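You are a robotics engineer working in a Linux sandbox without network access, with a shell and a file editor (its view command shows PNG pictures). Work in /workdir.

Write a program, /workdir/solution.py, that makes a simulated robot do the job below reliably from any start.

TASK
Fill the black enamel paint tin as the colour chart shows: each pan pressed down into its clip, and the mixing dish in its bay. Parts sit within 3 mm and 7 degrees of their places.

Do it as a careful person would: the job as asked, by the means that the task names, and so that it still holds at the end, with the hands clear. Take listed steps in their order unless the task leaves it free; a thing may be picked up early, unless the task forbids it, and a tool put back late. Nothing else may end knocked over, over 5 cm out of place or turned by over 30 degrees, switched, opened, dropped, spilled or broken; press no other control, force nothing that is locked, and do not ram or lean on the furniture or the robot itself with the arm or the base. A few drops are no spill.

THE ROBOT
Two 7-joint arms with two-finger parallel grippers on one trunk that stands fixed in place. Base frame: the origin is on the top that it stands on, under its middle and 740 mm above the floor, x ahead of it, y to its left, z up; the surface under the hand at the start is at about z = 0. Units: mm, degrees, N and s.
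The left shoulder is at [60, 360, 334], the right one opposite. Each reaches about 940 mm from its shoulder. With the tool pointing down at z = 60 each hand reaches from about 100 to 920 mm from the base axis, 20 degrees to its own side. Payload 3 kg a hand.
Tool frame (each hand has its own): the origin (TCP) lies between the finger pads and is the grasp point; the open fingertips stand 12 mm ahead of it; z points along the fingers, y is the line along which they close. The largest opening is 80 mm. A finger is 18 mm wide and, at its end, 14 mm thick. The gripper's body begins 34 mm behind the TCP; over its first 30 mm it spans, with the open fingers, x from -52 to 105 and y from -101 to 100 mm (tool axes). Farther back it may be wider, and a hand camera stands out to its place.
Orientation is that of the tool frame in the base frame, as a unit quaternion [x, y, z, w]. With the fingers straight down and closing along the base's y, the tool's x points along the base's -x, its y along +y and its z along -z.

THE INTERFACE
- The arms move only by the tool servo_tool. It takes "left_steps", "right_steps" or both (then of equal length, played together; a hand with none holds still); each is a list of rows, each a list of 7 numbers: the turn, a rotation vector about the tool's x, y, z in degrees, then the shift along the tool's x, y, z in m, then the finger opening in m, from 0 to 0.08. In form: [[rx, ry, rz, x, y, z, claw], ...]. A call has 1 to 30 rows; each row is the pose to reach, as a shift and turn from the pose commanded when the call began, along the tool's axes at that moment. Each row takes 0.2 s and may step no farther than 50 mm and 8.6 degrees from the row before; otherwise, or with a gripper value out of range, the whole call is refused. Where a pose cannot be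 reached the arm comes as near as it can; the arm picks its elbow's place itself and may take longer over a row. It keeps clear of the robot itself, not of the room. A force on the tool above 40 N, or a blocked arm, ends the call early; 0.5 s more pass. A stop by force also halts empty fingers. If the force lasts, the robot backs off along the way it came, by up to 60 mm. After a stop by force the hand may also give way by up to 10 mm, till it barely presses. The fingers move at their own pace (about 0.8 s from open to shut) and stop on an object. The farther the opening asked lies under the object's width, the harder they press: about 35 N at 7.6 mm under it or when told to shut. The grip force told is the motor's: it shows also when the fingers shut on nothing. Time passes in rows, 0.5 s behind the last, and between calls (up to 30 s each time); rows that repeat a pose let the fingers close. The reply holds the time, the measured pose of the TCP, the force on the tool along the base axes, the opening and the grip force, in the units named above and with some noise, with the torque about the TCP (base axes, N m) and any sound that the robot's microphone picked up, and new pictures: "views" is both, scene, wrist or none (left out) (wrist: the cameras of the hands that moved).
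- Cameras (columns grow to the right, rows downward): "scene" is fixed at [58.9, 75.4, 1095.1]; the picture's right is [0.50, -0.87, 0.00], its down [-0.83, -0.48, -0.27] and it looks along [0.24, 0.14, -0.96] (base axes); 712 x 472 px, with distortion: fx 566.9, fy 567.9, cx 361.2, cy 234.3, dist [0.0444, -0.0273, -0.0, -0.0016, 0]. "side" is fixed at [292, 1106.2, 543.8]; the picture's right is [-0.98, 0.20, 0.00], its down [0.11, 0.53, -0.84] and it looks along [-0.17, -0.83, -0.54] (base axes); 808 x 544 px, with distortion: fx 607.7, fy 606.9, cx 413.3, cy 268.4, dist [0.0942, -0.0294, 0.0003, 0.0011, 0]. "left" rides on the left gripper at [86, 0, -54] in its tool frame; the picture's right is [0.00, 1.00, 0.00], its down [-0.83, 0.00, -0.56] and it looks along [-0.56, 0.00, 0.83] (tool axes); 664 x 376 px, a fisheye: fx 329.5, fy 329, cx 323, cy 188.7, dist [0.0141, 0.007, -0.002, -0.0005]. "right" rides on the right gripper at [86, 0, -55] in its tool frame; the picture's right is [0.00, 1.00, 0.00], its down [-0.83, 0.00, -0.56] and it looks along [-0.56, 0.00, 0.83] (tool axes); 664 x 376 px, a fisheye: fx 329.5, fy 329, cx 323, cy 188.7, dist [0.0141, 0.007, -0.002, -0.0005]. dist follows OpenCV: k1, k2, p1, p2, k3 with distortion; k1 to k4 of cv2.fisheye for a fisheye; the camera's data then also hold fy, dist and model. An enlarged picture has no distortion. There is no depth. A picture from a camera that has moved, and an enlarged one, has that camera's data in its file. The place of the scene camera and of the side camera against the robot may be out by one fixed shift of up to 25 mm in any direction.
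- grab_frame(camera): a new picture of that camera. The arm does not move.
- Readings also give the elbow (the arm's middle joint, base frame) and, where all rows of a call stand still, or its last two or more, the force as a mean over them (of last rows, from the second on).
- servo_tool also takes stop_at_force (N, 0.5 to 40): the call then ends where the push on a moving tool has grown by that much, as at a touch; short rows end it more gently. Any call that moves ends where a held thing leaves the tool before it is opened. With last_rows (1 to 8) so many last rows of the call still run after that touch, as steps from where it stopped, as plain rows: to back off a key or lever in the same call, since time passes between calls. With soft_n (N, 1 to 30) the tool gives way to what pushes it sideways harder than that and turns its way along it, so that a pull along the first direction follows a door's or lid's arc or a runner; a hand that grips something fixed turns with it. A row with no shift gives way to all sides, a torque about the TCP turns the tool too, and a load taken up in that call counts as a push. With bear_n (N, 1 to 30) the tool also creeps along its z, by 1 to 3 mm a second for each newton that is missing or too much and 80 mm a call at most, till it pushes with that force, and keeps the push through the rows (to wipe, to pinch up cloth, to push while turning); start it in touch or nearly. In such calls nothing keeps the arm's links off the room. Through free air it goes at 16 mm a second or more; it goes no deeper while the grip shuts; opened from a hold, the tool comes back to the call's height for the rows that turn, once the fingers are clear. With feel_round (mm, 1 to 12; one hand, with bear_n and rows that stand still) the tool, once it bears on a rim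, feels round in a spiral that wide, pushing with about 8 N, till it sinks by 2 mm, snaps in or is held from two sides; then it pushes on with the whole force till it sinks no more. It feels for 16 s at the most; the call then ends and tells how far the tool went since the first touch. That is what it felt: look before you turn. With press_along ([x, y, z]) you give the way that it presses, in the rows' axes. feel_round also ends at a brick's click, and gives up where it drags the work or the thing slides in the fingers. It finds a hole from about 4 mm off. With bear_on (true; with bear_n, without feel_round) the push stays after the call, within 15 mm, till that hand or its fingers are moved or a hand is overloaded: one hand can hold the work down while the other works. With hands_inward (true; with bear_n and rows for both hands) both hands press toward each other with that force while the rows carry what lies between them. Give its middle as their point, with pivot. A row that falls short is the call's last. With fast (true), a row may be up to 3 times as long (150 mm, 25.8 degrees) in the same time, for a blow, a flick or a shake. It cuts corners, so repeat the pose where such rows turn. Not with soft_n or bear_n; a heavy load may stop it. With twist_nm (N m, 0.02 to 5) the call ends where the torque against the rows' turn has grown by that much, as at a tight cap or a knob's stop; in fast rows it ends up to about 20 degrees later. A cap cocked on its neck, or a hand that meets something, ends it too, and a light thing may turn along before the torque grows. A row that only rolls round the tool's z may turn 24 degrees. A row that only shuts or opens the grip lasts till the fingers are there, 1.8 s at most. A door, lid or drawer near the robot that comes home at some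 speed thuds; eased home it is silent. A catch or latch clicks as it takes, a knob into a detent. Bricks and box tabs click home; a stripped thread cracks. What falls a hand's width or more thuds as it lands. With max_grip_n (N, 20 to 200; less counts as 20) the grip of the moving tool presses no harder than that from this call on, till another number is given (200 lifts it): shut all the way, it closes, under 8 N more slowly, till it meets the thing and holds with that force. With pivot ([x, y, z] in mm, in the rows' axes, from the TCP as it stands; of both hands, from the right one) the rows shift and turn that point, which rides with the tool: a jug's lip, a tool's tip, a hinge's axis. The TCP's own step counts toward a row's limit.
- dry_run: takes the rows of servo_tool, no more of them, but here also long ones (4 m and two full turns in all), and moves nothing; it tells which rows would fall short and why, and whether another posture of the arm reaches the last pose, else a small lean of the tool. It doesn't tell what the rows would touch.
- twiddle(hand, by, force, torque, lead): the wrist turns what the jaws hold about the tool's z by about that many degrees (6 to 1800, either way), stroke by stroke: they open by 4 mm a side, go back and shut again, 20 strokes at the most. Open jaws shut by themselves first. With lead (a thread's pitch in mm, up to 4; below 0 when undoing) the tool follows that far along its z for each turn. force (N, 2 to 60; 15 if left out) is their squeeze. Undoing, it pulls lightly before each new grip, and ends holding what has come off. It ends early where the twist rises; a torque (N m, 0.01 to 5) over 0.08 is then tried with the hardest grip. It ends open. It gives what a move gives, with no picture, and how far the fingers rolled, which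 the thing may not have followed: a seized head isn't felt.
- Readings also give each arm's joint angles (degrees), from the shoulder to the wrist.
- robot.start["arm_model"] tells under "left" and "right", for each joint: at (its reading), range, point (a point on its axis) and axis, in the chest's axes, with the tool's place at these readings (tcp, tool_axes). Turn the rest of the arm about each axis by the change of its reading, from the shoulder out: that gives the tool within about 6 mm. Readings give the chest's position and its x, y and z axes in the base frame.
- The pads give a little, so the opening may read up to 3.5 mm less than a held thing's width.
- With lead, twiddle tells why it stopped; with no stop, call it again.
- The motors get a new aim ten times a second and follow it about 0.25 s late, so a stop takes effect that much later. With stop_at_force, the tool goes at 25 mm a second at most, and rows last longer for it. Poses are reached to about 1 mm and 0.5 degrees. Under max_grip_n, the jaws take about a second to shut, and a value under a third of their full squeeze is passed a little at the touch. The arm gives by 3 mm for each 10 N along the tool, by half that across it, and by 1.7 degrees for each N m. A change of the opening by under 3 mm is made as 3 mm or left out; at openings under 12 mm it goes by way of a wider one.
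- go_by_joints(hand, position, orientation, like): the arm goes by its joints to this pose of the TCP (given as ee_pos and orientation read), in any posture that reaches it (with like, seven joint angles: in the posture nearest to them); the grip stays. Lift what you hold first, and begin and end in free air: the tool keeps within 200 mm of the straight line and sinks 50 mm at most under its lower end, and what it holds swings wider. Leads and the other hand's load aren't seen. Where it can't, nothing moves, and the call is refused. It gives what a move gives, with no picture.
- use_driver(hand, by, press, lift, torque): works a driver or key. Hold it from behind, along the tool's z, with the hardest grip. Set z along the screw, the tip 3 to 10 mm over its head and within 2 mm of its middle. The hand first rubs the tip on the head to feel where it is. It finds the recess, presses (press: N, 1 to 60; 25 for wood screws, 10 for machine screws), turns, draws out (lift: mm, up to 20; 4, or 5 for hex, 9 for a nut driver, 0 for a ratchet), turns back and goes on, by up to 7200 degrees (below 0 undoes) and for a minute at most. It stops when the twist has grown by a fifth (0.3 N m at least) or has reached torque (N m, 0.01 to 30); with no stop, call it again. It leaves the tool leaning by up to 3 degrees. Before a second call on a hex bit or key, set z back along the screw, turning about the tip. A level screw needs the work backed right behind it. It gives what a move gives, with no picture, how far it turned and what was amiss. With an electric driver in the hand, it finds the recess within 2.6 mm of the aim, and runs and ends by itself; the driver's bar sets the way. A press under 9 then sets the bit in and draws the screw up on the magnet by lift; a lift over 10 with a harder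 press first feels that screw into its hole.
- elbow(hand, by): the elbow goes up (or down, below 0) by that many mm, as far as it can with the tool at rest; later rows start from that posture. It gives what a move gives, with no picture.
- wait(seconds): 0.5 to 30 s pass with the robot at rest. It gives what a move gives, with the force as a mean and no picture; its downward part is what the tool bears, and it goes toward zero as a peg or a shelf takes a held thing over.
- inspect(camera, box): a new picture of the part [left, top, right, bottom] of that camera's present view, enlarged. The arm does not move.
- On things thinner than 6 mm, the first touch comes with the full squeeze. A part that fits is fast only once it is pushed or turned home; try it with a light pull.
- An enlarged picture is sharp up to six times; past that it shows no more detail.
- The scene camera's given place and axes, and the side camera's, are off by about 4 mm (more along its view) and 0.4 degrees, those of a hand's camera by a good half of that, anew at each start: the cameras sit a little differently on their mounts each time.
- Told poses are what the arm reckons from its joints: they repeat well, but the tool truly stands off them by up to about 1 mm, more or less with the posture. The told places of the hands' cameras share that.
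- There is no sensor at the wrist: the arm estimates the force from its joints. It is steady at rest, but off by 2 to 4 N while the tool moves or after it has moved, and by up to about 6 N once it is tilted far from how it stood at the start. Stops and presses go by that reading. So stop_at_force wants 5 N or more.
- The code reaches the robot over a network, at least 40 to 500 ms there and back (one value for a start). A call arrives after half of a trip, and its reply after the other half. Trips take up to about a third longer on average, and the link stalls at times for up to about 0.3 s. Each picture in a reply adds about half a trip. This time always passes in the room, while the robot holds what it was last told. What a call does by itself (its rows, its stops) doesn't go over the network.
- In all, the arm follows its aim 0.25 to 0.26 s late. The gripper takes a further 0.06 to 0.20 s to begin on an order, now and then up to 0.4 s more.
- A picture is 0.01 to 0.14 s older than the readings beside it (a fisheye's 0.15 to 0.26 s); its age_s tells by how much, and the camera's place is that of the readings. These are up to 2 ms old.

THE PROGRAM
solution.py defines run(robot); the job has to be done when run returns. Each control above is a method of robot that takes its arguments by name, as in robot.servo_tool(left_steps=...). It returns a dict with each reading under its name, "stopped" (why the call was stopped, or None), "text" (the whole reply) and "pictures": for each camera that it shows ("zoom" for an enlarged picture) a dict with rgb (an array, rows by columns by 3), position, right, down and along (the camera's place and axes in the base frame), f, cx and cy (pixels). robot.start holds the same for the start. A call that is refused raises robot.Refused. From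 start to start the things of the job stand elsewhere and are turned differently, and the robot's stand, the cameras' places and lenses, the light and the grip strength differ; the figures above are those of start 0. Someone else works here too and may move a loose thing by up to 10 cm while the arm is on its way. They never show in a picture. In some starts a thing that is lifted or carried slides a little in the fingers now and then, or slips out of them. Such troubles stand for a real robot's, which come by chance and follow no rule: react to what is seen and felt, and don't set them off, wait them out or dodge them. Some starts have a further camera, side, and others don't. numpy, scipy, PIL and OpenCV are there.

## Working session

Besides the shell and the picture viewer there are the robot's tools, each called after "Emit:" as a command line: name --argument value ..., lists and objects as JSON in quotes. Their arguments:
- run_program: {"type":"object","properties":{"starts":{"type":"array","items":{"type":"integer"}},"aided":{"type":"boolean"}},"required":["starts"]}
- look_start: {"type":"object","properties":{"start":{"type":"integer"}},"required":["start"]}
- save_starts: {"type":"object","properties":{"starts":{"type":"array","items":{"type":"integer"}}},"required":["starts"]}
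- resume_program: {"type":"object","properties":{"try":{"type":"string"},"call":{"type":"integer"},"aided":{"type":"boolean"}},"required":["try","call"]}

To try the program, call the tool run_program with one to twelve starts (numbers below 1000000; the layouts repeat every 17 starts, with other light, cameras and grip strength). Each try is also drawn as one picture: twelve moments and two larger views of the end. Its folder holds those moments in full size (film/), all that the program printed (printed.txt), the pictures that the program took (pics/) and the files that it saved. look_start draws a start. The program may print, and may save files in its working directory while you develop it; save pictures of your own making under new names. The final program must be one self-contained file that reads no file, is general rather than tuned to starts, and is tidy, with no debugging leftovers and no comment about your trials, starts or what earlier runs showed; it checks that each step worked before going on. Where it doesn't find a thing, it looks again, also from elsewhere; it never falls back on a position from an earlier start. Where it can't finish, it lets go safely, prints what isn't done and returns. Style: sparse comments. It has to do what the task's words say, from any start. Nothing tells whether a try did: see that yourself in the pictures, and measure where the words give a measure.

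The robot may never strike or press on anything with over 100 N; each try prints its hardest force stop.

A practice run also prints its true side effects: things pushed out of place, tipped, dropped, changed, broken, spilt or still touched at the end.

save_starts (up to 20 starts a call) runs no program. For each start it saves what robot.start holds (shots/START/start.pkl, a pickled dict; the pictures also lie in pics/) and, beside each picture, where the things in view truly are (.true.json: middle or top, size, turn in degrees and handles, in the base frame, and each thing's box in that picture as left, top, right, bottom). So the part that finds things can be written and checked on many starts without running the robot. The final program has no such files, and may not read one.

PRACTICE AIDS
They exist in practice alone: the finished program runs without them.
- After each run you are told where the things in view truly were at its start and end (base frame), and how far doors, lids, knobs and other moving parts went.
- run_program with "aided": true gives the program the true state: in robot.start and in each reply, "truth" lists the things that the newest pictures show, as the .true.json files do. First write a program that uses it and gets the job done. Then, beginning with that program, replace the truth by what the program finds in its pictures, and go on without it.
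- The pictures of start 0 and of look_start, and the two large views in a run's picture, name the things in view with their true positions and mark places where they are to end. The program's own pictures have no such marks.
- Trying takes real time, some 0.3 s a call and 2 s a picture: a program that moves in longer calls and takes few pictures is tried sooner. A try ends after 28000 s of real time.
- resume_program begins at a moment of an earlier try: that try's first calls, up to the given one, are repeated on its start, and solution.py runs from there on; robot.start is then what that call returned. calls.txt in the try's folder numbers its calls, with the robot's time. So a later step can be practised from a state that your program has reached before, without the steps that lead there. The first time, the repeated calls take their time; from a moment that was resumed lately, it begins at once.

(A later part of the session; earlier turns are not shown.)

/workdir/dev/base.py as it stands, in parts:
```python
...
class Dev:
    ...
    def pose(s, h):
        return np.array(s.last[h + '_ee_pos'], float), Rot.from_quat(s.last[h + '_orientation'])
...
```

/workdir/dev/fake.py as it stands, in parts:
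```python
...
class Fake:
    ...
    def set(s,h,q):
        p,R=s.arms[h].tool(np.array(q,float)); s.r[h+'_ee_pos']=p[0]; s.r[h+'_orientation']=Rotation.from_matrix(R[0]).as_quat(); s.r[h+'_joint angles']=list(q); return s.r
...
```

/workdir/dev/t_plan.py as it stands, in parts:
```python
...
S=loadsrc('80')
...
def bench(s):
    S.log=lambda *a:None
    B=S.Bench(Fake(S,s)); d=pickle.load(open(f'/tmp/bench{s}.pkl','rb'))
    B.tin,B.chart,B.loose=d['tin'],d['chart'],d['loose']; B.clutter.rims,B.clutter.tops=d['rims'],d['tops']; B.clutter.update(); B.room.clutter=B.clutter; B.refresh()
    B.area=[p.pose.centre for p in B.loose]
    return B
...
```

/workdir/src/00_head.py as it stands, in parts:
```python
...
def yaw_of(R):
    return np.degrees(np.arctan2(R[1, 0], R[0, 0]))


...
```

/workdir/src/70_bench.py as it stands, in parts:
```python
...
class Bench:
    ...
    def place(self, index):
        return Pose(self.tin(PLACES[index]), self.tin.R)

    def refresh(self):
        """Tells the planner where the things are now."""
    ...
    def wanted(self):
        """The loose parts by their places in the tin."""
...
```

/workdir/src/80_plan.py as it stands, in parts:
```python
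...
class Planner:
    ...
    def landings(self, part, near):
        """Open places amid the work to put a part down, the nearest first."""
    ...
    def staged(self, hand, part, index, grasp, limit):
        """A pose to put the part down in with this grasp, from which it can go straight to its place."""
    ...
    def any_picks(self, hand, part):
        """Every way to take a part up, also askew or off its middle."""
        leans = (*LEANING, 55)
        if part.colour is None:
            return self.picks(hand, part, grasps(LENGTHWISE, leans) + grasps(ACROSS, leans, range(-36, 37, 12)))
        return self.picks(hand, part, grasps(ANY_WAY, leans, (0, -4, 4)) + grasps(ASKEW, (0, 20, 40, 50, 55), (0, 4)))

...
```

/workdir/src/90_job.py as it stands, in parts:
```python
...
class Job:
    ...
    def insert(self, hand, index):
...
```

```bash
cd /workdir && cat src/70_bench.py src/80_plan.py
```

```text
# ---------------------------------------------------------------- what lies where

SPOTS = {'right': [(490, 60), (490, -170), (400, -400), (230, -400), (290, -170), (90, -170), (100, 40), (80, 190),
                   (290, 60)],
         'left': [(80, 530), (80, 740), (290, 740), (490, 740), (490, 520), (290, 520), (290, 290), (490, 290)]}


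class Bench:
    """Keeps track of the tin, the chart and the loose parts."""

    def __init__(self, robot):
        chest = np.array(robot.start['chest position'])
        self.room = Room({name: Arm(name, robot.start['arm_model'][name], chest) for name in SPOTS})
        self.hands = {name: Hand(robot, self.room, name) for name in SPOTS}
        self.hand = self.hands['right']
        self.clutter = Clutter()
        self.tin = self.chart = None
        self.looks = 0
        self.loose, self.filled, self.wholes, self.area = [], set(), [], []

    def use(self, hand):
        self.hand = hand
        if not self.hands[self.room.mate(hand.arm).name].park():
            raise Trouble('the idle arm could not make way')
        return hand

    def place(self, index):
        return Pose(self.tin(PLACES[index]), self.tin.R)

    def refresh(self):
        """Tells the planner where the things are now."""
        solids = self.room.solids
        for key in [key for key in solids if isinstance(key, Part)]:
            del solids[key]
        solids.update({part: [part.pose.solid(part.size, margin=0.5)] for part in self.loose})
        if self.tin:
            solids['tin'] = [self.tin.solid((263, 124, 21.5), rounding=8)]
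            solids['lid'] = [self.tin.solid((264, 125, 21.5), (0, 125, 0), rounding=8)]
        if self.chart:
            ridge = self.chart[0]([0, 297, 0])
            back = Pose(ridge, turn('z', yaw_of(self.chart[0].R)) @ turn('x', -59.5))
            solids['chart'] = [Solid(self.chart[0]([0, 148.5, 0]), (420, 297, 3), self.chart[0].R, margin=3),
                               Solid(back([0, 148.5, 0]), (420, 297, 3), back.R, margin=8)]

    def view_spot(self, hand, spot, size=320, **options):
        """A whole and an enlarged picture from above a spot."""
        spot = np.array([*spot[:2], 10.0])
        if not hand.face(spot, **options):
            log('no view', spot)
            return []
        return [hand.picture(), hand.picture(sheet(spot, (size, size), size / 2, turn('z', yaw_of(hand.tool.R))))]

    def read_chart(self, hand, y):
        if hand.face(np.array([560, y, 120.0]), (430,), (40, 50), (-15, 0, 15)):
            found = find_chart(hand.picture())
            log('chart', found and (found[0].centre.round(), round(found[2], 2)))
            if found and (not self.chart or found[2] > self.chart[2]):
                self.chart = found

    def aside(self, spot, distance):
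        """A place near a spot, in another direction each time."""
        self.looks += 1
        return np.r_[spot[:2], 0] + turn('z', 137 * self.looks)[:, 0] * distance

    def survey(self, scatter):
        """Looks over the whole bench with both hands, staying high above what is not yet known."""
        self.room.solids['unseen'] = [Solid((500, 0, 80), (1200, 3000, 160)), Solid((750, 0, 145), (500, 3000, 290))]
        for hand in self.hands.values():
            if hand.aim.centre[2] < 365:
                hand.glide(Pose(np.array([min(hand.aim.centre[0], 440), hand.aim.centre[1], 370]), hand.aim.R), 40)
        views = []
        for name, y in (('right', 30), ('left', 330)):
            hand = self.use(self.hands[name])
            own = [view for spot in SPOTS[name] for view in self.view_spot(hand, self.aside(spot, scatter))]
            hand.calibrate(own)
            views += own
            self.read_chart(hand, y + scatter)
        for y in (180, 480, -120, 260, 100):
            if not self.chart or self.chart[2] < 0.55:
                self.read_chart(self.use(self.hands['left' if y > 100 else 'right']), y + scatter)
        self.study(views)

    def study(self, views):
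        wholes, zooms = views[::2], views[1::2]
        self.wholes += wholes
        self.track_tin(views)
        self.loose = []
        for view in zooms:
            self.clutter.add_rims(view)
            self.take_in(view, view.slide(view.origin + view.axes[:, 2], 10), 420)
        self.area += [part.pose.centre for part in self.loose]
        self.area += list(self.tin(PLACES)) if self.tin else []
        self.map_clutter()

    def track_tin(self, views):
        """Takes the tin's pose from pairs of pictures, if they show it elsewhere than known."""
        score, tin = find_tin(views[::2])
        log('find tin', round(score, 2), tin and tin.centre.round(1))
        if score > (0.45 if self.tin else 0.35):
            tin = TIN.settle(views, Pose(tin.centre * [1, 1, 0], tin.R), 3, 1.5)[0]
            if not self.tin or norm(tin(PLACES) - self.tin(PLACES)).max() > 8:
                log('TIN', tin.centre.round(1), round(yaw_of(tin.R), 1))
                self.tin = tin

    def is_inside(self, spots, margin=0.0):
        """Whether places lie amid the things seen, and so on the bench."""
        sides = ConvexHull(np.array(self.area)[:, :2], qhull_options='QJ').equations
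        return (spots[..., :2] @ sides[:, :2].T + sides[:, 2]).max(-1) < margin

    def map_clutter(self):
        self.refresh()
        if self.chart and self.tin:
            solids = self.room.solids
            solids.pop('unseen', None)
            flat = [solid for key in solids.keys() - {'chart', 'bases'} for solid in solids[key] if max(solid.half) < 200]
            self.clutter.carve(self.wholes, flat, solids['chart'])
            self.clutter.update()
            self.room.clutter = self.clutter

    def take_in(self, view, spot, size, afresh=False):
        """Adds the parts that a picture shows; afresh, it also drops those that it should show and doesn't."""
        found = find_pans(view, spot, size)
        score, dish = find_dish(view, spot, size)
        if score > 0.62:
            found.append(Part(dish, blur=blur_at(view, dish)))
        found = [part for part in found if not any(self.is_at(part, index) for index in self.filled)]
        for old in self.loose[:]:
            same = [new for new in found if new.size is old.size and norm(new.pose.centre - old.pose.centre) < 14]
            if same and not afresh and old.blur < same[0].blur:
                found.remove(same[0])
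            elif same or (afresh and np.abs(old.pose.centre - spot)[:2].max() < size / 2 - 20
                          and view.sees(sheet(old.pose(12 * UP), old.size[:2] + 12, 4, old.pose.R)).all()
                          and not self.measure(view, old, 3)):
                self.loose.remove(old)
        self.loose += found
        self.refresh()

    def seated(self):
        return [self.place(index).solid(DISH_SIZE if index == BAY else PAN_SIZE + [1, 1, 0]) for index in self.filled]

    def measure(self, view, part, shift):
        """Fits a part anew near where it is known to lie; tells whether it is there."""
        others = [other.pose.solid(other.size) for other in self.loose if other is not part]
        pose, _ = part.shape.settle([view], part.pose, shift, 8, 0, others, 0.8)
        pose, met = part.shape.settle([view], pose, 1.5, 2, 7, others, 0.1)
        level = min((0, TRAY), key=lambda level: abs(level - pose.centre[2]))
        log('sight', part.pose.centre.round(1), pose.centre.round(2), round(yaw_of(pose.R), 1), len(met), met.mean().round(2))
        if len(met) < 0.55 * len(part.shape.sign) or met.mean() < 0.55:
            return False
        if abs(level - pose.centre[2]) < 2.5:
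            pose, _ = part.shape.settle([view], Pose(view.slide(pose(12 * UP), level + 12) - 12 * UP, pose.R), 1, 1, 0, others, 0.1)
        part.pose, part.blur = pose, blur_at(view, pose)
        return True

    def sight(self, hand, part):
        """Measures a part from close by, and its neighbours with it."""
        view = hand.picture(sheet(part.pose(12 * UP), part.size[:2] + 50, 10, part.pose.R))
        if not self.measure(view, part, 7):
            raise Trouble('the part is not where it was')
        for other in self.loose:
            if other is not part and norm(other.pose.centre - part.pose.centre) < 60:
                self.measure(view, other, 4)
        self.refresh()

    def sight_tin(self, hand, index):
        view = hand.picture(sheet(self.place(index).centre, (100, 130), 10, self.tin.R))
        covers = self.seated() + [(hand.tool @ hand.held).solid(hand.part.size + 2)]
        tin, met = TIN.settle([view], self.tin, 4, 1.5, 0, covers, 0.1)
        log('tin', tin.centre.round(2), round(yaw_of(tin.R), 2), len(met), met.mean().round(2))
        moved = norm(tin(PLACES[index]) - self.tin(PLACES[index])) > 4.8 or norm(tin.R[:, 0] - self.tin.R[:, 0]) > 0.03
        if fits := len(met) > 5 and met.mean() > 0.36:
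            self.tin = tin
            self.refresh()
        if moved or not fits:
            raise Trouble('the tin is not where it was')

    def sight_held(self, hand):
        """Finds whether the part has slid in the fingers."""
        pose, shape = hand.tool @ hand.held, DISH if hand.part.colour is None else HELD_PAN
        view = hand.picture(sheet(pose(6 * UP), hand.part.size[:2] + 25, 5, pose.R))
        view.hidden &= hand.part.colour is None
        top, closing = Pose(pose(12 * UP), pose.R), hand.tool.R[:, 1]
        sight = (top.centre - view.origin) / norm(top.centre - view.origin)
        shifts = np.array([np.cross(sight, closing), sight])
        near, met = shape.fit([view], pose, [*shifts, closing], [2 * closing], finest=0.1)
        fits = [shape.fit([view], Pose(top.centre - 12 * R[:, 2], R), [*5 * shifts, closing], [7 * closing], finest=0.1)
                for R in Rotation.from_rotvec(np.outer((0, -12, 12, -24, 24), closing), degrees=True).as_matrix() @ pose.R]
        far, best = max(fits, key=lambda fit: fit[1].sum())
        def show(p): return (hand.tool.R.T @ (p.centre - pose.centre)).round(1), round(Rotation.from_matrix(p.R @ pose.R.T).as_rotvec(degrees=True) @ closing, 1)
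        log('held', *show(near), met.mean().round(2), *show(far), best.mean().round(2), 'SLID' * int(best.mean() > met.mean() + 0.08))
        if best.mean() > met.mean() + 0.08:
            hand.held = hand.tool.inverse() @ far

    def look_about(self, spot, hand=None):
        """Looks anew at the things round a spot; gives the enlarged picture."""
        first = hand or self.hand
        for hand in sorted(self.hands.values(), key=lambda hand: hand is not first):
            if views := self.view_spot(self.use(hand), self.aside(spot, 20), 300, distances=(300, 360, 420)):
                self.track_tin(views)
                self.take_in(views[1], spot, 300, afresh=True)
                return views[1]
            if hand.part:
                break
        return None

    def lacking(self):
        return len(self.wanted()) + len(self.filled) < len(PLACES)

    def search(self):
        for name, spots in SPOTS.items():
            for spot in spots:
                if self.lacking():
                    self.look_about(self.aside(spot, 50), self.hands[name])
        self.map_clutter()

    def check(self):
        """Looks at the filled tin and gives the places where the right part is not seen."""
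        faults = set(self.filled)
        for _ in range(3):
            view = faults and self.look_about(self.tin.centre)
            if view:
                faults &= self.faults(view)
        return faults

    def faults(self, view):
        tin = TIN.settle([view], self.tin, 4, 1.5, 0, self.seated())[0]
        seats = {index: Pose(tin(PLACES[index]), tin.R) for index in sorted(self.filled)}
        pans = [index for index in seats if index != BAY and view.sees(seats[index](PAN.middle)).all()]
        faults = set(seats)
        if pans:
            paints = [paint_of(view, PAN.settle([view], seats[index], 1.5, 2)[0]) for index in pans]
            gaps = colour_gaps(paints, self.chart[1][pans])
            log('check', gaps.diagonal().round(2), (gaps.argmin(1) == np.arange(len(pans))).all())
            faults -= {pans[i] for i, j in zip(*linear_sum_assignment(gaps ** 2)) if i == j and gaps[i, j] < 0.25}
        if BAY in seats:
            dish, met = DISH.settle([view], seats[BAY], 3, 3)
            log('check dish', seats[BAY].local(dish.centre).round(1), len(met), met.mean().round(2))
            if len(met) > 20 and met.mean() > 0.45 and norm(dish.centre - seats[BAY].centre) < 3:
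                faults.remove(BAY)
        return faults

    def is_at(self, part, index):
        return (part.colour is None) == (index == BAY) and norm(self.place(index).local(part.pose.centre)[:2]) < 9

    def wanted(self):
        """The loose parts by their places in the tin."""
        pans = [part for part in self.loose if part.colour is not None]
        empty = [index for index in range(BAY) if index not in self.filled]
        parts = {BAY: part for part in self.loose if part.colour is None and BAY not in self.filled}
        if pans and empty:
            gaps = colour_gaps([pan.colour for pan in pans], self.chart[1][empty]).clip(max=0.3) ** 2
            parts.update({empty[j]: pans[i] for i, j in zip(*linear_sum_assignment(gaps)) if gaps[i, j] < 0.2 ** 2})
        return dict(sorted(parts.items()))


# ---------------------------------------------------------------- choosing grasps

DEPTH = 5.2
PAD = sheet(np.array([0, 0, 2.7]), (18, 19), 0.5, turn('x', 90)).reshape(-1, 3)
LENGTHWISE, ACROSS, ANY_WAY = (0, 180), (90, 270), (0, 90, 180, 270)
ASKEW = tuple(spin + skew for spin in LENGTHWISE for skew in (-15, 15, 45, 60, 75, 105, 120, 135))
EASY, LEANING = (0, 10), (0, 10, -10, 20, -20, 30, 40, 50)


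@dataclass(frozen=True)
class Grasp:
    """Spin 0 and 180 close along the part's length; the shift is toward the hand's back; depth 0 is a touch on top."""
    spin: float
    lean: float
    shift: float = 0.0
    depth: float = DEPTH

    def tool(self, part, pose):
        yaw = yaw_of(pose.R) + self.spin
        R = pointing_down(yaw, self.lean)
        pad = PAD @ R.T
        low = pad[:, 2].min()
        middle = pad[pad[:, 2] <= low + max(self.depth, 0.3)].mean(0) * [1, 1, 0]
        height = part.size[2] - self.depth - low
        return Pose(pose.centre - middle + height * UP + turn('z', yaw)[:, 0] * self.shift, R)

    def opening(self, part):
        return part.span(self.spin) + 4 if self.depth else 0

    def cost(self):
        skew = wrap(self.spin, 90) if self.depth else 0
        return (self.lean / 12) ** 2 + np.sqrt(3 * abs(self.shift)) + (6 + (skew / 15) ** 2 if skew else 0)


def grasps(spins, leans, shifts=(0,), depth=DEPTH):
    return [Grasp(*option, depth) for option in product(spins, leans, shifts)]


def hover(tool):
    return tool.moved(12 * UP - 30 * tool.R[:, 2])


@dataclass
class Reach:
    cost: float
    choice: object
    posture: np.ndarray


def by_cost(reaches):
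    return sorted(reaches, key=lambda reach: reach.cost)


class Planner:
    def __init__(self, bench):
        self.bench, self.room = bench, bench.room
        self.failures = []

    def follow(self, hand, tools, q, opening, ignore):
        """Follows the poses from the given postures; gives the new ones and their two clearances."""
        near, ok = hand.arm.solve(np.array([t.centre for t in tools]), np.array([t.R for t in tools]), q, 25, 0.3)
        gap, spare = self.room.clearance(hand.arm, near, opening, ignore=ignore, other=PARK)
        return near, np.where(ok & (np.abs(near - q).max(1) < 35), gap, -1), spare

    def reaches(self, hand, tools, opening, ignore):
        """The postures from which the hand can come down to each pose, best first."""
        room, loosely = self.room, (*ignore, 'bases')
        hovers, lenses = [hover(tool) for tool in tools], np.array([tool(LENS) for tool in tools])
        near_base = room.hand_gaps(tools, opening, ignore) < 0
        fit = np.flatnonzero((room.hand_gaps(tools, opening, loosely) > 0) & (room.hand_gaps(hovers, opening, ignore) > 0)
                             & np.all([base.distance(lenses) > 0.5 for base in room.solids['bases']], 0))
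        if not len(fit):
            return []
        q, index = hand.arm.postures([tools[k].centre for k in fit], [tools[k].R for k in fit])
        index, gap, strain = fit[index], np.full(len(q), 30.0), hand.arm.strain(q)
        for poses in (tools, [tool.moved(12 * UP) for tool in tools], hovers):
            q, index, gap, strain = (values[gap > 0] for values in (q, index, gap, strain))
            if not len(q):
                return []
            q, here, spare = self.follow(hand, [poses[k] for k in index], q, opening, ignore if poses is hovers else loosely)
            gap = np.minimum(gap, here)
        failed = [sum(name == hand.name and norm(tools[k].centre - old.centre) < 10
                      and norm((tools[k].R - old.R).ravel()) < 0.4 for name, old in self.failures) for k in index]
        cost = (np.maximum(strain, hand.arm.strain(q)) + 14 * np.exp(-gap / 2) + np.abs(q - hand.joints).max(1) / 60
                + 10 * near_base[index] - spare.clip(max=0) / 2 + 15 * np.array(failed))
        return by_cost(Reach(cost[k], index[k], q[k]) for k in np.flatnonzero(gap > 0)
                       if not room.was_refused(hand.arm, q[k]))

    def picks(self, hand, part, options, pose=None):
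        """The same for grasps of a part, where it lies or in another pose."""
        found = []
        for opening in {grasp.opening(part) for grasp in options}:
            alike = [grasp for grasp in options if grasp.opening(part) == opening]
            tools = [grasp.tool(part, pose or part.pose) for grasp in alike]
            found += [Reach(reach.cost + alike[reach.choice].cost(), alike[reach.choice], reach.posture)
                      for reach in self.reaches(hand, tools, opening, (part,))]
        return by_cost(found)

    def direct(self, hand, part, index, options, pose=None):
        """Picks after which the same grasp can put the part in its place."""
        picks = self.picks(hand, part, options, pose)
        ways = list({Grasp(spin, pick.choice.lean, pick.choice.shift) for pick in picks for spin in LENGTHWISE})
        tools = [way.tool(part, self.bench.place(index)) for way in ways]
        ends = {}
        for reach in self.reaches(hand, tools, part.span(0) + 5, ('tin',))[::-1] if ways else ():
            ends[ways[reach.choice].lean, ways[reach.choice].shift] = reach.cost
        return by_cost(Reach(pick.cost + ends[key], pick.choice, pick.posture) for pick in picks
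                       if (key := (pick.choice.lean, pick.choice.shift)) in ends)

    def free(self, part, centres):
        """How far each place on the bench is from everything but the part itself."""
        points = centres * [1, 1, 0] + 6 * UP
        gaps = [solid.distance(points) for key, solids in self.room.solids.items() if key not in (part, 'bases')
                for solid in solids]
        return np.min(gaps + [self.bench.clutter.distance(points)], 0)

    def landings(self, part, near):
        """Open places amid the work to put a part down, the nearest first."""
        spots = sheet(np.array([300, 150, 0.0]), (360, 800), 20).reshape(-1, 3)
        spots = spots[self.bench.is_inside(spots) & (self.free(part, spots) > part.size[1] / 2 + 22)]
        while len(spots):
            spot = spots[np.argmin(norm(spots - near) - 2 * self.free(part, spots).clip(max=70))]
            spots = spots[norm(spots - spot) > 70]
            yield spot

    def staged(self, hand, part, index, grasp, limit):
        """A pose to put the part down in with this grasp, from which it can go straight to its place."""
        for spot in islice(self.landings(part, (part.pose.centre + self.bench.place(index).centre) / 2), 12):
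            poses = [Pose(spot, turn('z', yaw)) for yaw in range(0, 360, 45)]
            reaches = self.reaches(hand, [grasp.tool(part, pose) for pose in poses], grasp.opening(part) + 1, (part,))
            good = list(dict.fromkeys(reach.choice for reach in reaches if reach.cost < limit))
            for choice, taker in product(good[:3], self.bench.hands.values()):
                picks = self.direct(taker, part, index, grasps(LENGTHWISE, LEANING), poses[choice])
                if picks and picks[0].cost < limit + 5:
                    return poses[choice]
        return None

    def pulls(self, part):
        """Straight ways over the bench to where the part can be grasped, the shortest first."""
        edge = part.pose(sheet(np.zeros(3), part.size[:2], part.size[0] / 4).reshape(-1, 3))
        now = self.free(part, edge).min()
        for distance in (15, 30, 50, 75, 105):
            found = []
            for way in (turn('z', yaw)[:, 0] * distance for yaw in range(0, 360, 30)):
                gaps = self.free(part, edge + np.linspace(0.1, 1, 10)[:, None, None] * way).min(1)
                if gaps.min() > min(now - 0.5, 3) and self.bench.is_inside(part.pose.centre + way, 25):
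                    found += [Reach(picks[0].cost, way, None) for hand in self.bench.hands.values()
                              if (picks := self.picks(hand, part, grasps(ANY_WAY, LEANING), part.pose.moved(way)))]
            yield from (pull.choice for pull in by_cost(found)[:3] if pull.cost < 20)

    def any_picks(self, hand, part):
        """Every way to take a part up, also askew or off its middle."""
        leans = (*LEANING, 55)
        if part.colour is None:
            return self.picks(hand, part, grasps(LENGTHWISE, leans) + grasps(ACROSS, leans, range(-36, 37, 12)))
        return self.picks(hand, part, grasps(ANY_WAY, leans, (0, -4, 4)) + grasps(ASKEW, (0, 20, 40, 50, 55), (0, 4)))

    def slide(self, hands, part, limit):
        """A hand, its ways to press on a pan's top, and the way to draw the pan."""
        options = grasps(range(0, 360, 15), (0, 20, -20, 40), depth=0)
        holds = {hand: [pick for pick in self.picks(hand, part, options)[:20] if pick.cost < limit] for hand in hands}
        for way in self.pulls(part) if any(holds.values()) else ():
            for hand in hands:
                if found := [pick for pick in holds[hand] if self.can_draw(hand, part, pick, way)]:
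                    return hand, found, way
        return None

    def can_draw(self, hand, part, pick, way):
        tool, q = pick.choice.tool(part, part.pose), pick.posture[None]
        stops = [tool.moved(way * share) for share in np.linspace(0, 1, int(norm(way) / 20) + 2)]
        for stop in stops + [hover(stops[-1])]:
            q, gap, _ = self.follow(hand, [stop], q, pick.choice.opening(part), (part, 'bases'))
            if gap[0] <= 0:
                return False
        return True
```

```bash
cd /workdir && cat src/90_job.py dev/hooks.py dev/build.sh dev/t_plan.py
```

```text
# ---------------------------------------------------------------- the job

NAMES = 'lemon orange scarlet rose violet cobalt sky teal lime forest ochre sienna maroon grey black white dish'.split()
NUDGES = [(0, 0), (0, 0), (0.9, 0), (-0.9, 0), (0, 1.2), (0, -1.2), (1.8, 0), (-1.8, 0)]


class Job:
    def __init__(self, robot):
        self.bench = Bench(robot)
        self.planner = Planner(self.bench)
        self.attempt = None

    def approach(self, hand, reaches):
        self.bench.use(hand)
        for reach in reaches[:6]:
            if not self.bench.room.was_refused(hand.arm, reach.posture) and hand.travel(reach.posture):
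                return reach.choice
        raise Trouble('there is no way to get there')

    def has_room(self, hand, tool, opening, ignore):
        return self.bench.room.hand_gaps([tool], opening, (ignore, 'bases'))[0] > -0.3 and hand.reaches(tool)

    def come_down(self, hand, part, picks):
        """Goes over a part, measures it and gives the tool's pose for the grasp."""
        opening = picks[0].choice.opening(part)
        hand.grip(opening)
        self.attempt = (hand.name, picks[0].choice.tool(part, part.pose))
        grasp = self.approach(hand, [pick for pick in picks if pick.choice.opening(part) == opening])
        self.attempt = (hand.name, grasp.tool(part, part.pose))
        self.bench.sight(hand, part)
        for shift in (0, 1.5, -1.5):
            tool = replace(grasp, shift=grasp.shift + shift).tool(part, part.pose)
            if self.has_room(hand, tool, opening, part):
                hand.move(tool.moved(12 * UP), hold=1)
                return tool
        raise Trouble('there is no room for the fingers')

    def close(self, hand, part, tool, span):
        hand.grip(max(span - 8, 0) if span < norm(part.size[:2]) else 10)
        if not hand.holds() or hand.width > span + 1.5:
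            hand.grip(span + 4)
            raise Trouble('the fingers did not close on the part')
        hand.part, hand.held, hand.span = part, tool.inverse() @ part.pose, span

    def pick(self, hand, part, picks):
        tool = self.come_down(hand, part, picks)
        hand.move(tool, 2, hold=1, stop_at_force=7)
        self.close(hand, part, tool, part.span(picks[0].choice.spin))
        self.bench.loose.remove(part)
        self.bench.refresh()
        self.lift(hand, tool)

    def lift(self, hand, tool):
        hand.back_off(tool.moved(14 * UP), 4)
        hand.move(hover(tool))
        if hand.part and not hand.holds():
            raise Trouble('the part was lost')

    def carry(self, hand, poses, ignore=()):
        """Takes the held part over one of the poses and tells which."""
        tools = [pose @ hand.held.inverse() for pose in poses]
        choice = self.approach(hand, self.planner.reaches(hand, tools, hand.span + 5, ignore))
        self.attempt = (hand.name, tools[choice])
        if not hand.holds():
            raise Trouble('the part was lost')
        return choice

    def release(self, hand):
        """Eases off any push, lets go and lifts the fingers clear."""
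        rest = Pose(hand.aim.centre * [1, 1, 0] + hand.tool.centre[2] * UP, hand.aim.R)
        if rest.centre[2] > hand.aim.centre[2] + 1:
            hand.back_off(rest, 3)
        hand.grip(hand.span + 5)
        part, hand.part = hand.part, None
        part.pose = hand.tool @ hand.held
        hand.back_off(rest.moved(12 * UP), 4)
        return rest

    def insert(self, hand, index):
        bench, part = self.bench, hand.part
        spin = LENGTHWISE[self.carry(hand, [bench.place(index).moved(spin=spin) for spin in LENGTHWISE], ('tin',))]
        for nudge in NUDGES:
            bench.sight_tin(hand, index)
            bench.sight_held(hand)
            seat = bench.place(index)
            tool = seat.moved(seat.R[:, :2] @ nudge, spin) @ hand.held.inverse()
            if not self.has_room(hand, tool, hand.span, 'tin'):
                raise Trouble('the place is out of reach')
            if self.lower(hand, tool, (8,) if index == BAY else (8, 20)) < (2 if index == BAY else 3.3):
                rest = self.release(hand)
                if index == BAY or self.press(hand, seat):
                    bench.filled.add(index)
                    return self.lift(hand, tool)
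                hand.grip(hand.span + 5)
                hand.move(rest.moved(14 * UP))
                hand.move(rest, 2, stop_at_force=7)
                self.close(hand, part, rest, hand.span)
            self.lift(hand, tool.moved(3 * UP))
        raise Trouble('the part does not go in')

    def lower(self, hand, tool, forces):
        """Takes the held part down into its place and tells how far above it stays."""
        hand.move(tool.moved(17 * UP), hold=2)
        for force in forces:
            hand.glide(tool.moved(-0.4 * force * UP), 1.2 if force < 10 else 0.8, stop_at_force=force)
            height = hand.tool.centre[2] - tool.centre[2]
            log('seat', force, (hand.tool.centre - tool.centre).round(2))
            if not hand.holds():
                raise Trouble('the part was lost')
            if height > 8.5:
                raise Trouble('something lies in the place')
            if height < 1.5:
                break
        return height

    def press(self, hand, seat):
        """Presses a pan home with a fingertip on each end, and tells whether it is down."""
        hand.grip(16)
        if hand.holds():
            return False
        pad = PAD @ hand.aim.R.T
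        tip = pad[pad[:, 2] < pad[:, 2].min() + 0.6].mean(0)
        touch = Pose(seat(12 * UP) - [*tip[:2], pad[:, 2].min()], hand.aim.R)
        hand.move(touch.moved(5 * UP), 4)
        for force in (24, 34):
            hand.glide(touch.moved(-0.5 * force * UP), 0.8, stop_at_force=force)
            height = hand.tool.centre[2] - touch.centre[2]
            log('press', force, (hand.tool.centre - touch.centre).round(2))
            if height < 1.2:
                break
        hand.back_off(touch.moved(7 * UP), 4)
        if height < -3:
            raise Trouble('the pan is not in its place')
        return height < 1.9

    def set_down(self, hand, poses):
        part, askew = hand.part, hand.span == norm(hand.part.size[:2])
        tool = poses[self.carry(hand, poses)] @ hand.held.inverse()
        if not hand.reaches(tool):
            raise Trouble('the spot is out of reach')
        hand.move(tool.moved(16 * UP))
        hand.glide(tool.moved(-5 * UP), 1.5, stop_at_force=6)
        if hand.tool.centre[2] - tool.centre[2] > TRAY + 5:
            raise Trouble('something is in the way')
        rest = self.release(hand)
        part.pose = Pose(part.pose.centre, turn('z', yaw_of(part.pose.R)))
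        self.bench.loose.append(part)
        self.bench.refresh()
        self.lift(hand, rest)
        if askew:
            self.bench.look_about(part.pose.centre)

    def slide(self, hand, part, picks, way):
        """Draws a pan out of a tight spot under the shut fingertips."""
        tool = self.come_down(hand, part, picks)
        if not hand.glide(tool.moved(-4 * UP), 1, stop_at_force=5):
            raise Trouble('the pan was not under the fingers')
        touch = Pose(tool.centre * [1, 1, 0] + (hand.tool.centre[2] - 2) * UP, tool.R)
        hand.move(touch, 1)
        hand.move(touch.moved(way), 2, hold=2)
        part.pose = part.pose.moved(way)
        self.bench.refresh()
        self.lift(hand, touch.moved(way))

    def fit_directly(self, hands, parts, options, limit):
        for hand, (index, part) in product(hands, parts.items()):
            picks = self.planner.direct(hand, part, index, options)
            if picks and picks[0].cost < limit:
                log('== direct', index, hand.name, picks[0].choice, round(picks[0].cost), part.pose.centre.round(1))
                self.pick(hand, part, picks)
                self.insert(hand, index)
                return True
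        return False

    def bring_out(self, hands, index, part, limit):
        """Moves a part to where it is easier to take."""
        found = [(picks, hand) for hand in hands if (picks := self.planner.any_picks(hand, part))]
        for picks, hand in sorted(found, key=lambda pair: pair[0][0].cost):
            grasp = picks[0].choice
            if picks[0].cost < limit and (pose := self.planner.staged(hand, part, index, grasp, min(limit, 60))):
                log('== stage', index, hand.name, grasp, round(picks[0].cost), part.pose.centre.round(1), pose.centre)
                self.pick(hand, part, [pick for pick in picks if pick.choice.lean == grasp.lean])
                self.set_down(hand, [pose, pose.moved(spin=180)])
                return True
        if index != BAY and (plan := self.planner.slide(hands, part, limit + 5)):
            hand, picks, way = plan
            log('== slide', index, hand.name, picks[0].choice, round(picks[0].cost), part.pose.centre.round(1), way)
            self.slide(hand, part, picks, way)
            return True
        return False

    def advance(self, parts):
        """Does the easiest thing that brings one of the parts on; tells whether there was any."""
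        hands = sorted(self.bench.hands.values(), key=lambda hand: hand is not self.bench.hand)
        return (self.fit_directly(hands, parts, grasps(LENGTHWISE, EASY), 20)
                or self.fit_directly(hands, parts, grasps(LENGTHWISE, LEANING), 26)
                or any(self.fit_directly(hands, parts, grasps(LENGTHWISE, LEANING, (0, -3, 3)), limit + 12)
                       or any(self.bring_out(hands, *item, limit) for item in parts.items())
                       for limit in (25, 45, 80, 130)))

    def recover(self):
        """Lifts the hand, looks at where it was and puts down what it still holds."""
        bench, hand = self.bench, self.bench.hand
        spot = hand.tool.centre
        if spot[2] < 48:
            hand.back_off(hand.tool.moved(14 * UP), 4)
            hand.glide(hover(hand.aim.moved(-6 * UP)))
        if not hand.holds():
            hand.part = None
        if bench.room.clutter:
            bench.look_about(spot)
        if hand.part:
            landings = list(islice(self.planner.landings(hand.part, bench.aside(spot, 100)), 5))
            self.set_down(hand, [Pose(landing, turn('z', yaw)) for landing in landings for yaw in range(0, 360, 45)])

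    def step(self):
        """Does the next thing; tells whether there was any."""
        bench = self.bench
        if not bench.room.clutter:
            return False
        parts = bench.wanted()
        return any(self.advance(group) for group in ({index: part for index, part in parts.items() if index != BAY},
                                                     {index: part for index, part in parts.items() if index == BAY}) if group)

    def rethink(self, attempt):
        """Looks again for whatever is missing or could not be reached."""
        bench = self.bench
        if not bench.room.clutter:
            return bench.survey(40 * attempt)
        for part in bench.wanted().values():
            bench.look_about(part.pose.centre)
        bench.search()
        bench.room.refused.clear()

    def work(self):
        bench, idle, troubles, troubled = self.bench, 0, 0, False
        for _ in range(150):
            try:
                if troubled:
                    self.recover()
                    troubled = False
                if len(bench.filled) == len(PLACES) or idle == 6:
                    return bench.check()
                if not self.step():
                    idle += 1
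                    self.rethink(idle - 1)
            except Trouble as trouble:
                log('TROUBLE', trouble)
                self.planner.failures += [self.attempt] * bool(self.attempt)
                self.attempt, troubled = None, True
                if too_many(): break
        return set()

    def let_go(self):
        """Lowers whatever a hand still holds till it touches, and takes both hands away."""
        for hand in self.bench.hands.values():
            with suppress(Trouble):
                if hand.part and hand.holds():
                    for _ in range(12):
                        if hand.glide(hand.aim.moved(-50 * UP), 2, stop_at_force=6):
                            break
                    self.lift(hand, self.release(hand))
        for hand in self.bench.hands.values():
            with suppress(Trouble):
                hand.park()


def run(robot):
    job = Job(robot)
    try:
        doubtful = job.work()
    finally:
        job.let_go()
    missing = [name for index, name in enumerate(NAMES) if index not in job.bench.filled]
    if missing:
        print('Not in the tin:', ', '.join(missing))
    if doubtful:
        print('Put in, but not seen as the chart shows:', ', '.join(NAMES[index] for index in sorted(doubtful)))
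    if not missing and not doubtful:
        print('The tin is filled as the chart shows.')
import pickle, time
np.set_printoptions(suppress=True, linewidth=200)
_count = [0]
def log(*a):
    with open('log.txt', 'a') as f: print(*a, file=f)
def keep(hand, view, picture):
    _count[0] += 1
    pic = dict(picture); ok, pic['rgb'] = cv2.imencode('.png', np.ascontiguousarray(pic['rgb'][..., ::-1]))
    held = hand.held and (hand.held.centre, hand.held.R)
    pickle.dump(dict(pic=pic, hand=hand.name, place=hand.tool.centre, axes=hand.tool.R, width=hand.width, joints=dict(hand.room.joints),
                     origin=view.origin, vaxes=view.axes, hidden=np.packbits(view.hidden), held=held), open(f'k{_count[0]:03d}.pkl', 'wb'))
    log('picture', _count[0], hand.name, 'zoom' if view.fisheye is None else 'whole')
_troubles = [0]
def too_many():
    _troubles[0] += 1
    return _troubles[0] > 12
#!/bin/bash
# dev build: build.sh [extra main file]
cd /workdir; cat src/*.py dev/hooks.py "$@" > solution.py; python3 -m py_compile solution.py && echo built
import sys,time; sys.path.insert(0,'dev')
from kv import *
from fake import Fake
from multiprocessing import Pool
cv2.setNumThreads(1)
np.set_printoptions(suppress=True,linewidth=200)
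S=loadsrc('80')
ORDER='lemon orange scarlet rose violet cobalt sky teal lime forest ochre sienna maroon grey black white dish'.split()
def bench(s):
    S.log=lambda *a:None
    B=S.Bench(Fake(S,s)); d=pickle.load(open(f'/tmp/bench{s}.pkl','rb'))
    B.tin,B.chart,B.loose=d['tin'],d['chart'],d['loose']; B.clutter.rims,B.clutter.tops=d['rims'],d['tops']; B.clutter.update(); B.room.clutter=B.clutter; B.refresh()
    B.area=[p.pose.centre for p in B.loose]
    return B
def job(s):
    B=bench(s); P=S.Planner(B); t=time.time(); out=[]
    for k,p in B.wanted().items():
        def best(f):
            r=[(x[0].cost,h.name,x[0].choice) for h in B.hands.values() if (x:=f(h))]
            return min(r,key=lambda a:a[0]) if r else None
        def fm(b): return f'{b[1][0]}{b[0]:.0f}/{b[2].spin},{b[2].lean},{b[2].shift}'
        b=best(lambda h:P.direct(h,p,k,S.grasps(S.LENGTHWISE,S.EASY)))
        if b and b[0]<25: continue
        b=best(lambda h:P.direct(h,p,k,S.grasps(S.LENGTHWISE,S.LEANING,(0,-3,3))))
        if b and b[0]<38: continue
        c=best(lambda h:P.any_picks(h,p))
        txt=f'{ORDER[k]}{p.pose.centre[:2].round()}:{b and fm(b)}'
        if c:
            st=P.staged(B.hands[c[1]],p,k,c[2],25) or P.staged(B.hands[c[1]],p,k,c[2],45); txt+=f' STAGE {fm(c)}'+('' if st else ' NOWHERE')
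        if not c or c[0]>25:
            e=P.slide(list(B.hands.values()),p,100)
            txt+=f' PULL {e and (e[2][:2].round().tolist(),fm((e[1][0].cost,e[0].name,e[1][0].choice)),e[1][0].choice.depth)}'
        out.append(txt)
    print(s,round(time.time()-t),'; '.join(out),flush=True)
if __name__=='__main__':
  with Pool(2) as P: R=P.map(job,eval(sys.argv[1]) if len(sys.argv)>1 else (0,1,2,3,6,7,9,11,14,16),1)
```

```bash
cd /workdir && ls /tmp/bench*.pkl; cat > /tmp/t7.py <<'EOF'
import sys; sys.path.insert(0,'dev')
from t_plan import *
B=bench(7); P=S.Planner(B)
p=B.wanted()[16]
for rem in (0,1):
    if rem:
        B.loose=[p]; B.filled=set(range(16)); B.area+=list(B.tin(S.PLACES)); B.refresh()
    L=list(S.islice(P.landings(p,(p.pose.centre+B.place(16).centre)/2),12)); print(len(L),[l[:2].tolist() for l in L])
    for h in B.hands.values():
        x=P.any_picks(h,p); print(h.name,[(round(a.cost),a.choice) for a in x[:3]])
        if x:
            st=P.staged(h,p,16,x[0].choice,45); print(st and (st.centre,S.yaw_of(st.R)))
EOF
python3 /tmp/t7.py
```

```text
/tmp/bench0.pkl
/tmp/bench1.pkl
/tmp/bench11.pkl
/tmp/bench14.pkl
/tmp/bench16.pkl
/tmp/bench2.pkl
/tmp/bench3.pkl
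/tmp/bench6.pkl
/tmp/bench7.pkl
/tmp/bench9.pkl
0 []
right [(27, Grasp(spin=270, lean=40, shift=24, depth=5.2)), (28, Grasp(spin=270, lean=40, shift=36, depth=5.2)), (28, Grasp(spin=270, lean=40, shift=24, depth=5.2))]
None
left [(15, Grasp(spin=90, lean=-20, shift=-36, depth=5.2)), (17, Grasp(spin=90, lean=-20, shift=-36, depth=5.2)), (19, Grasp(spin=270, lean=30, shift=24, depth=5.2))]
None
3 [[300.0, -190.0], [120.0, -190.0], [400.0, 130.0]]
right [(27, Grasp(spin=270, lean=40, shift=24, depth=5.2)), (28, Grasp(spin=270, lean=40, shift=36, depth=5.2)), (28, Grasp(spin=270, lean=40, shift=24, depth=5.2))]
(array([ 300., -190.,    0.]), np.float64(135.0))
left [(15, Grasp(spin=90, lean=-20, shift=-36, depth=5.2)), (17, Grasp(spin=90, lean=-20, shift=-36, depth=5.2)), (19, Grasp(spin=270, lean=30, shift=24, depth=5.2))]
(array([ 300., -190.,    0.]), np.float64(180.0))
```

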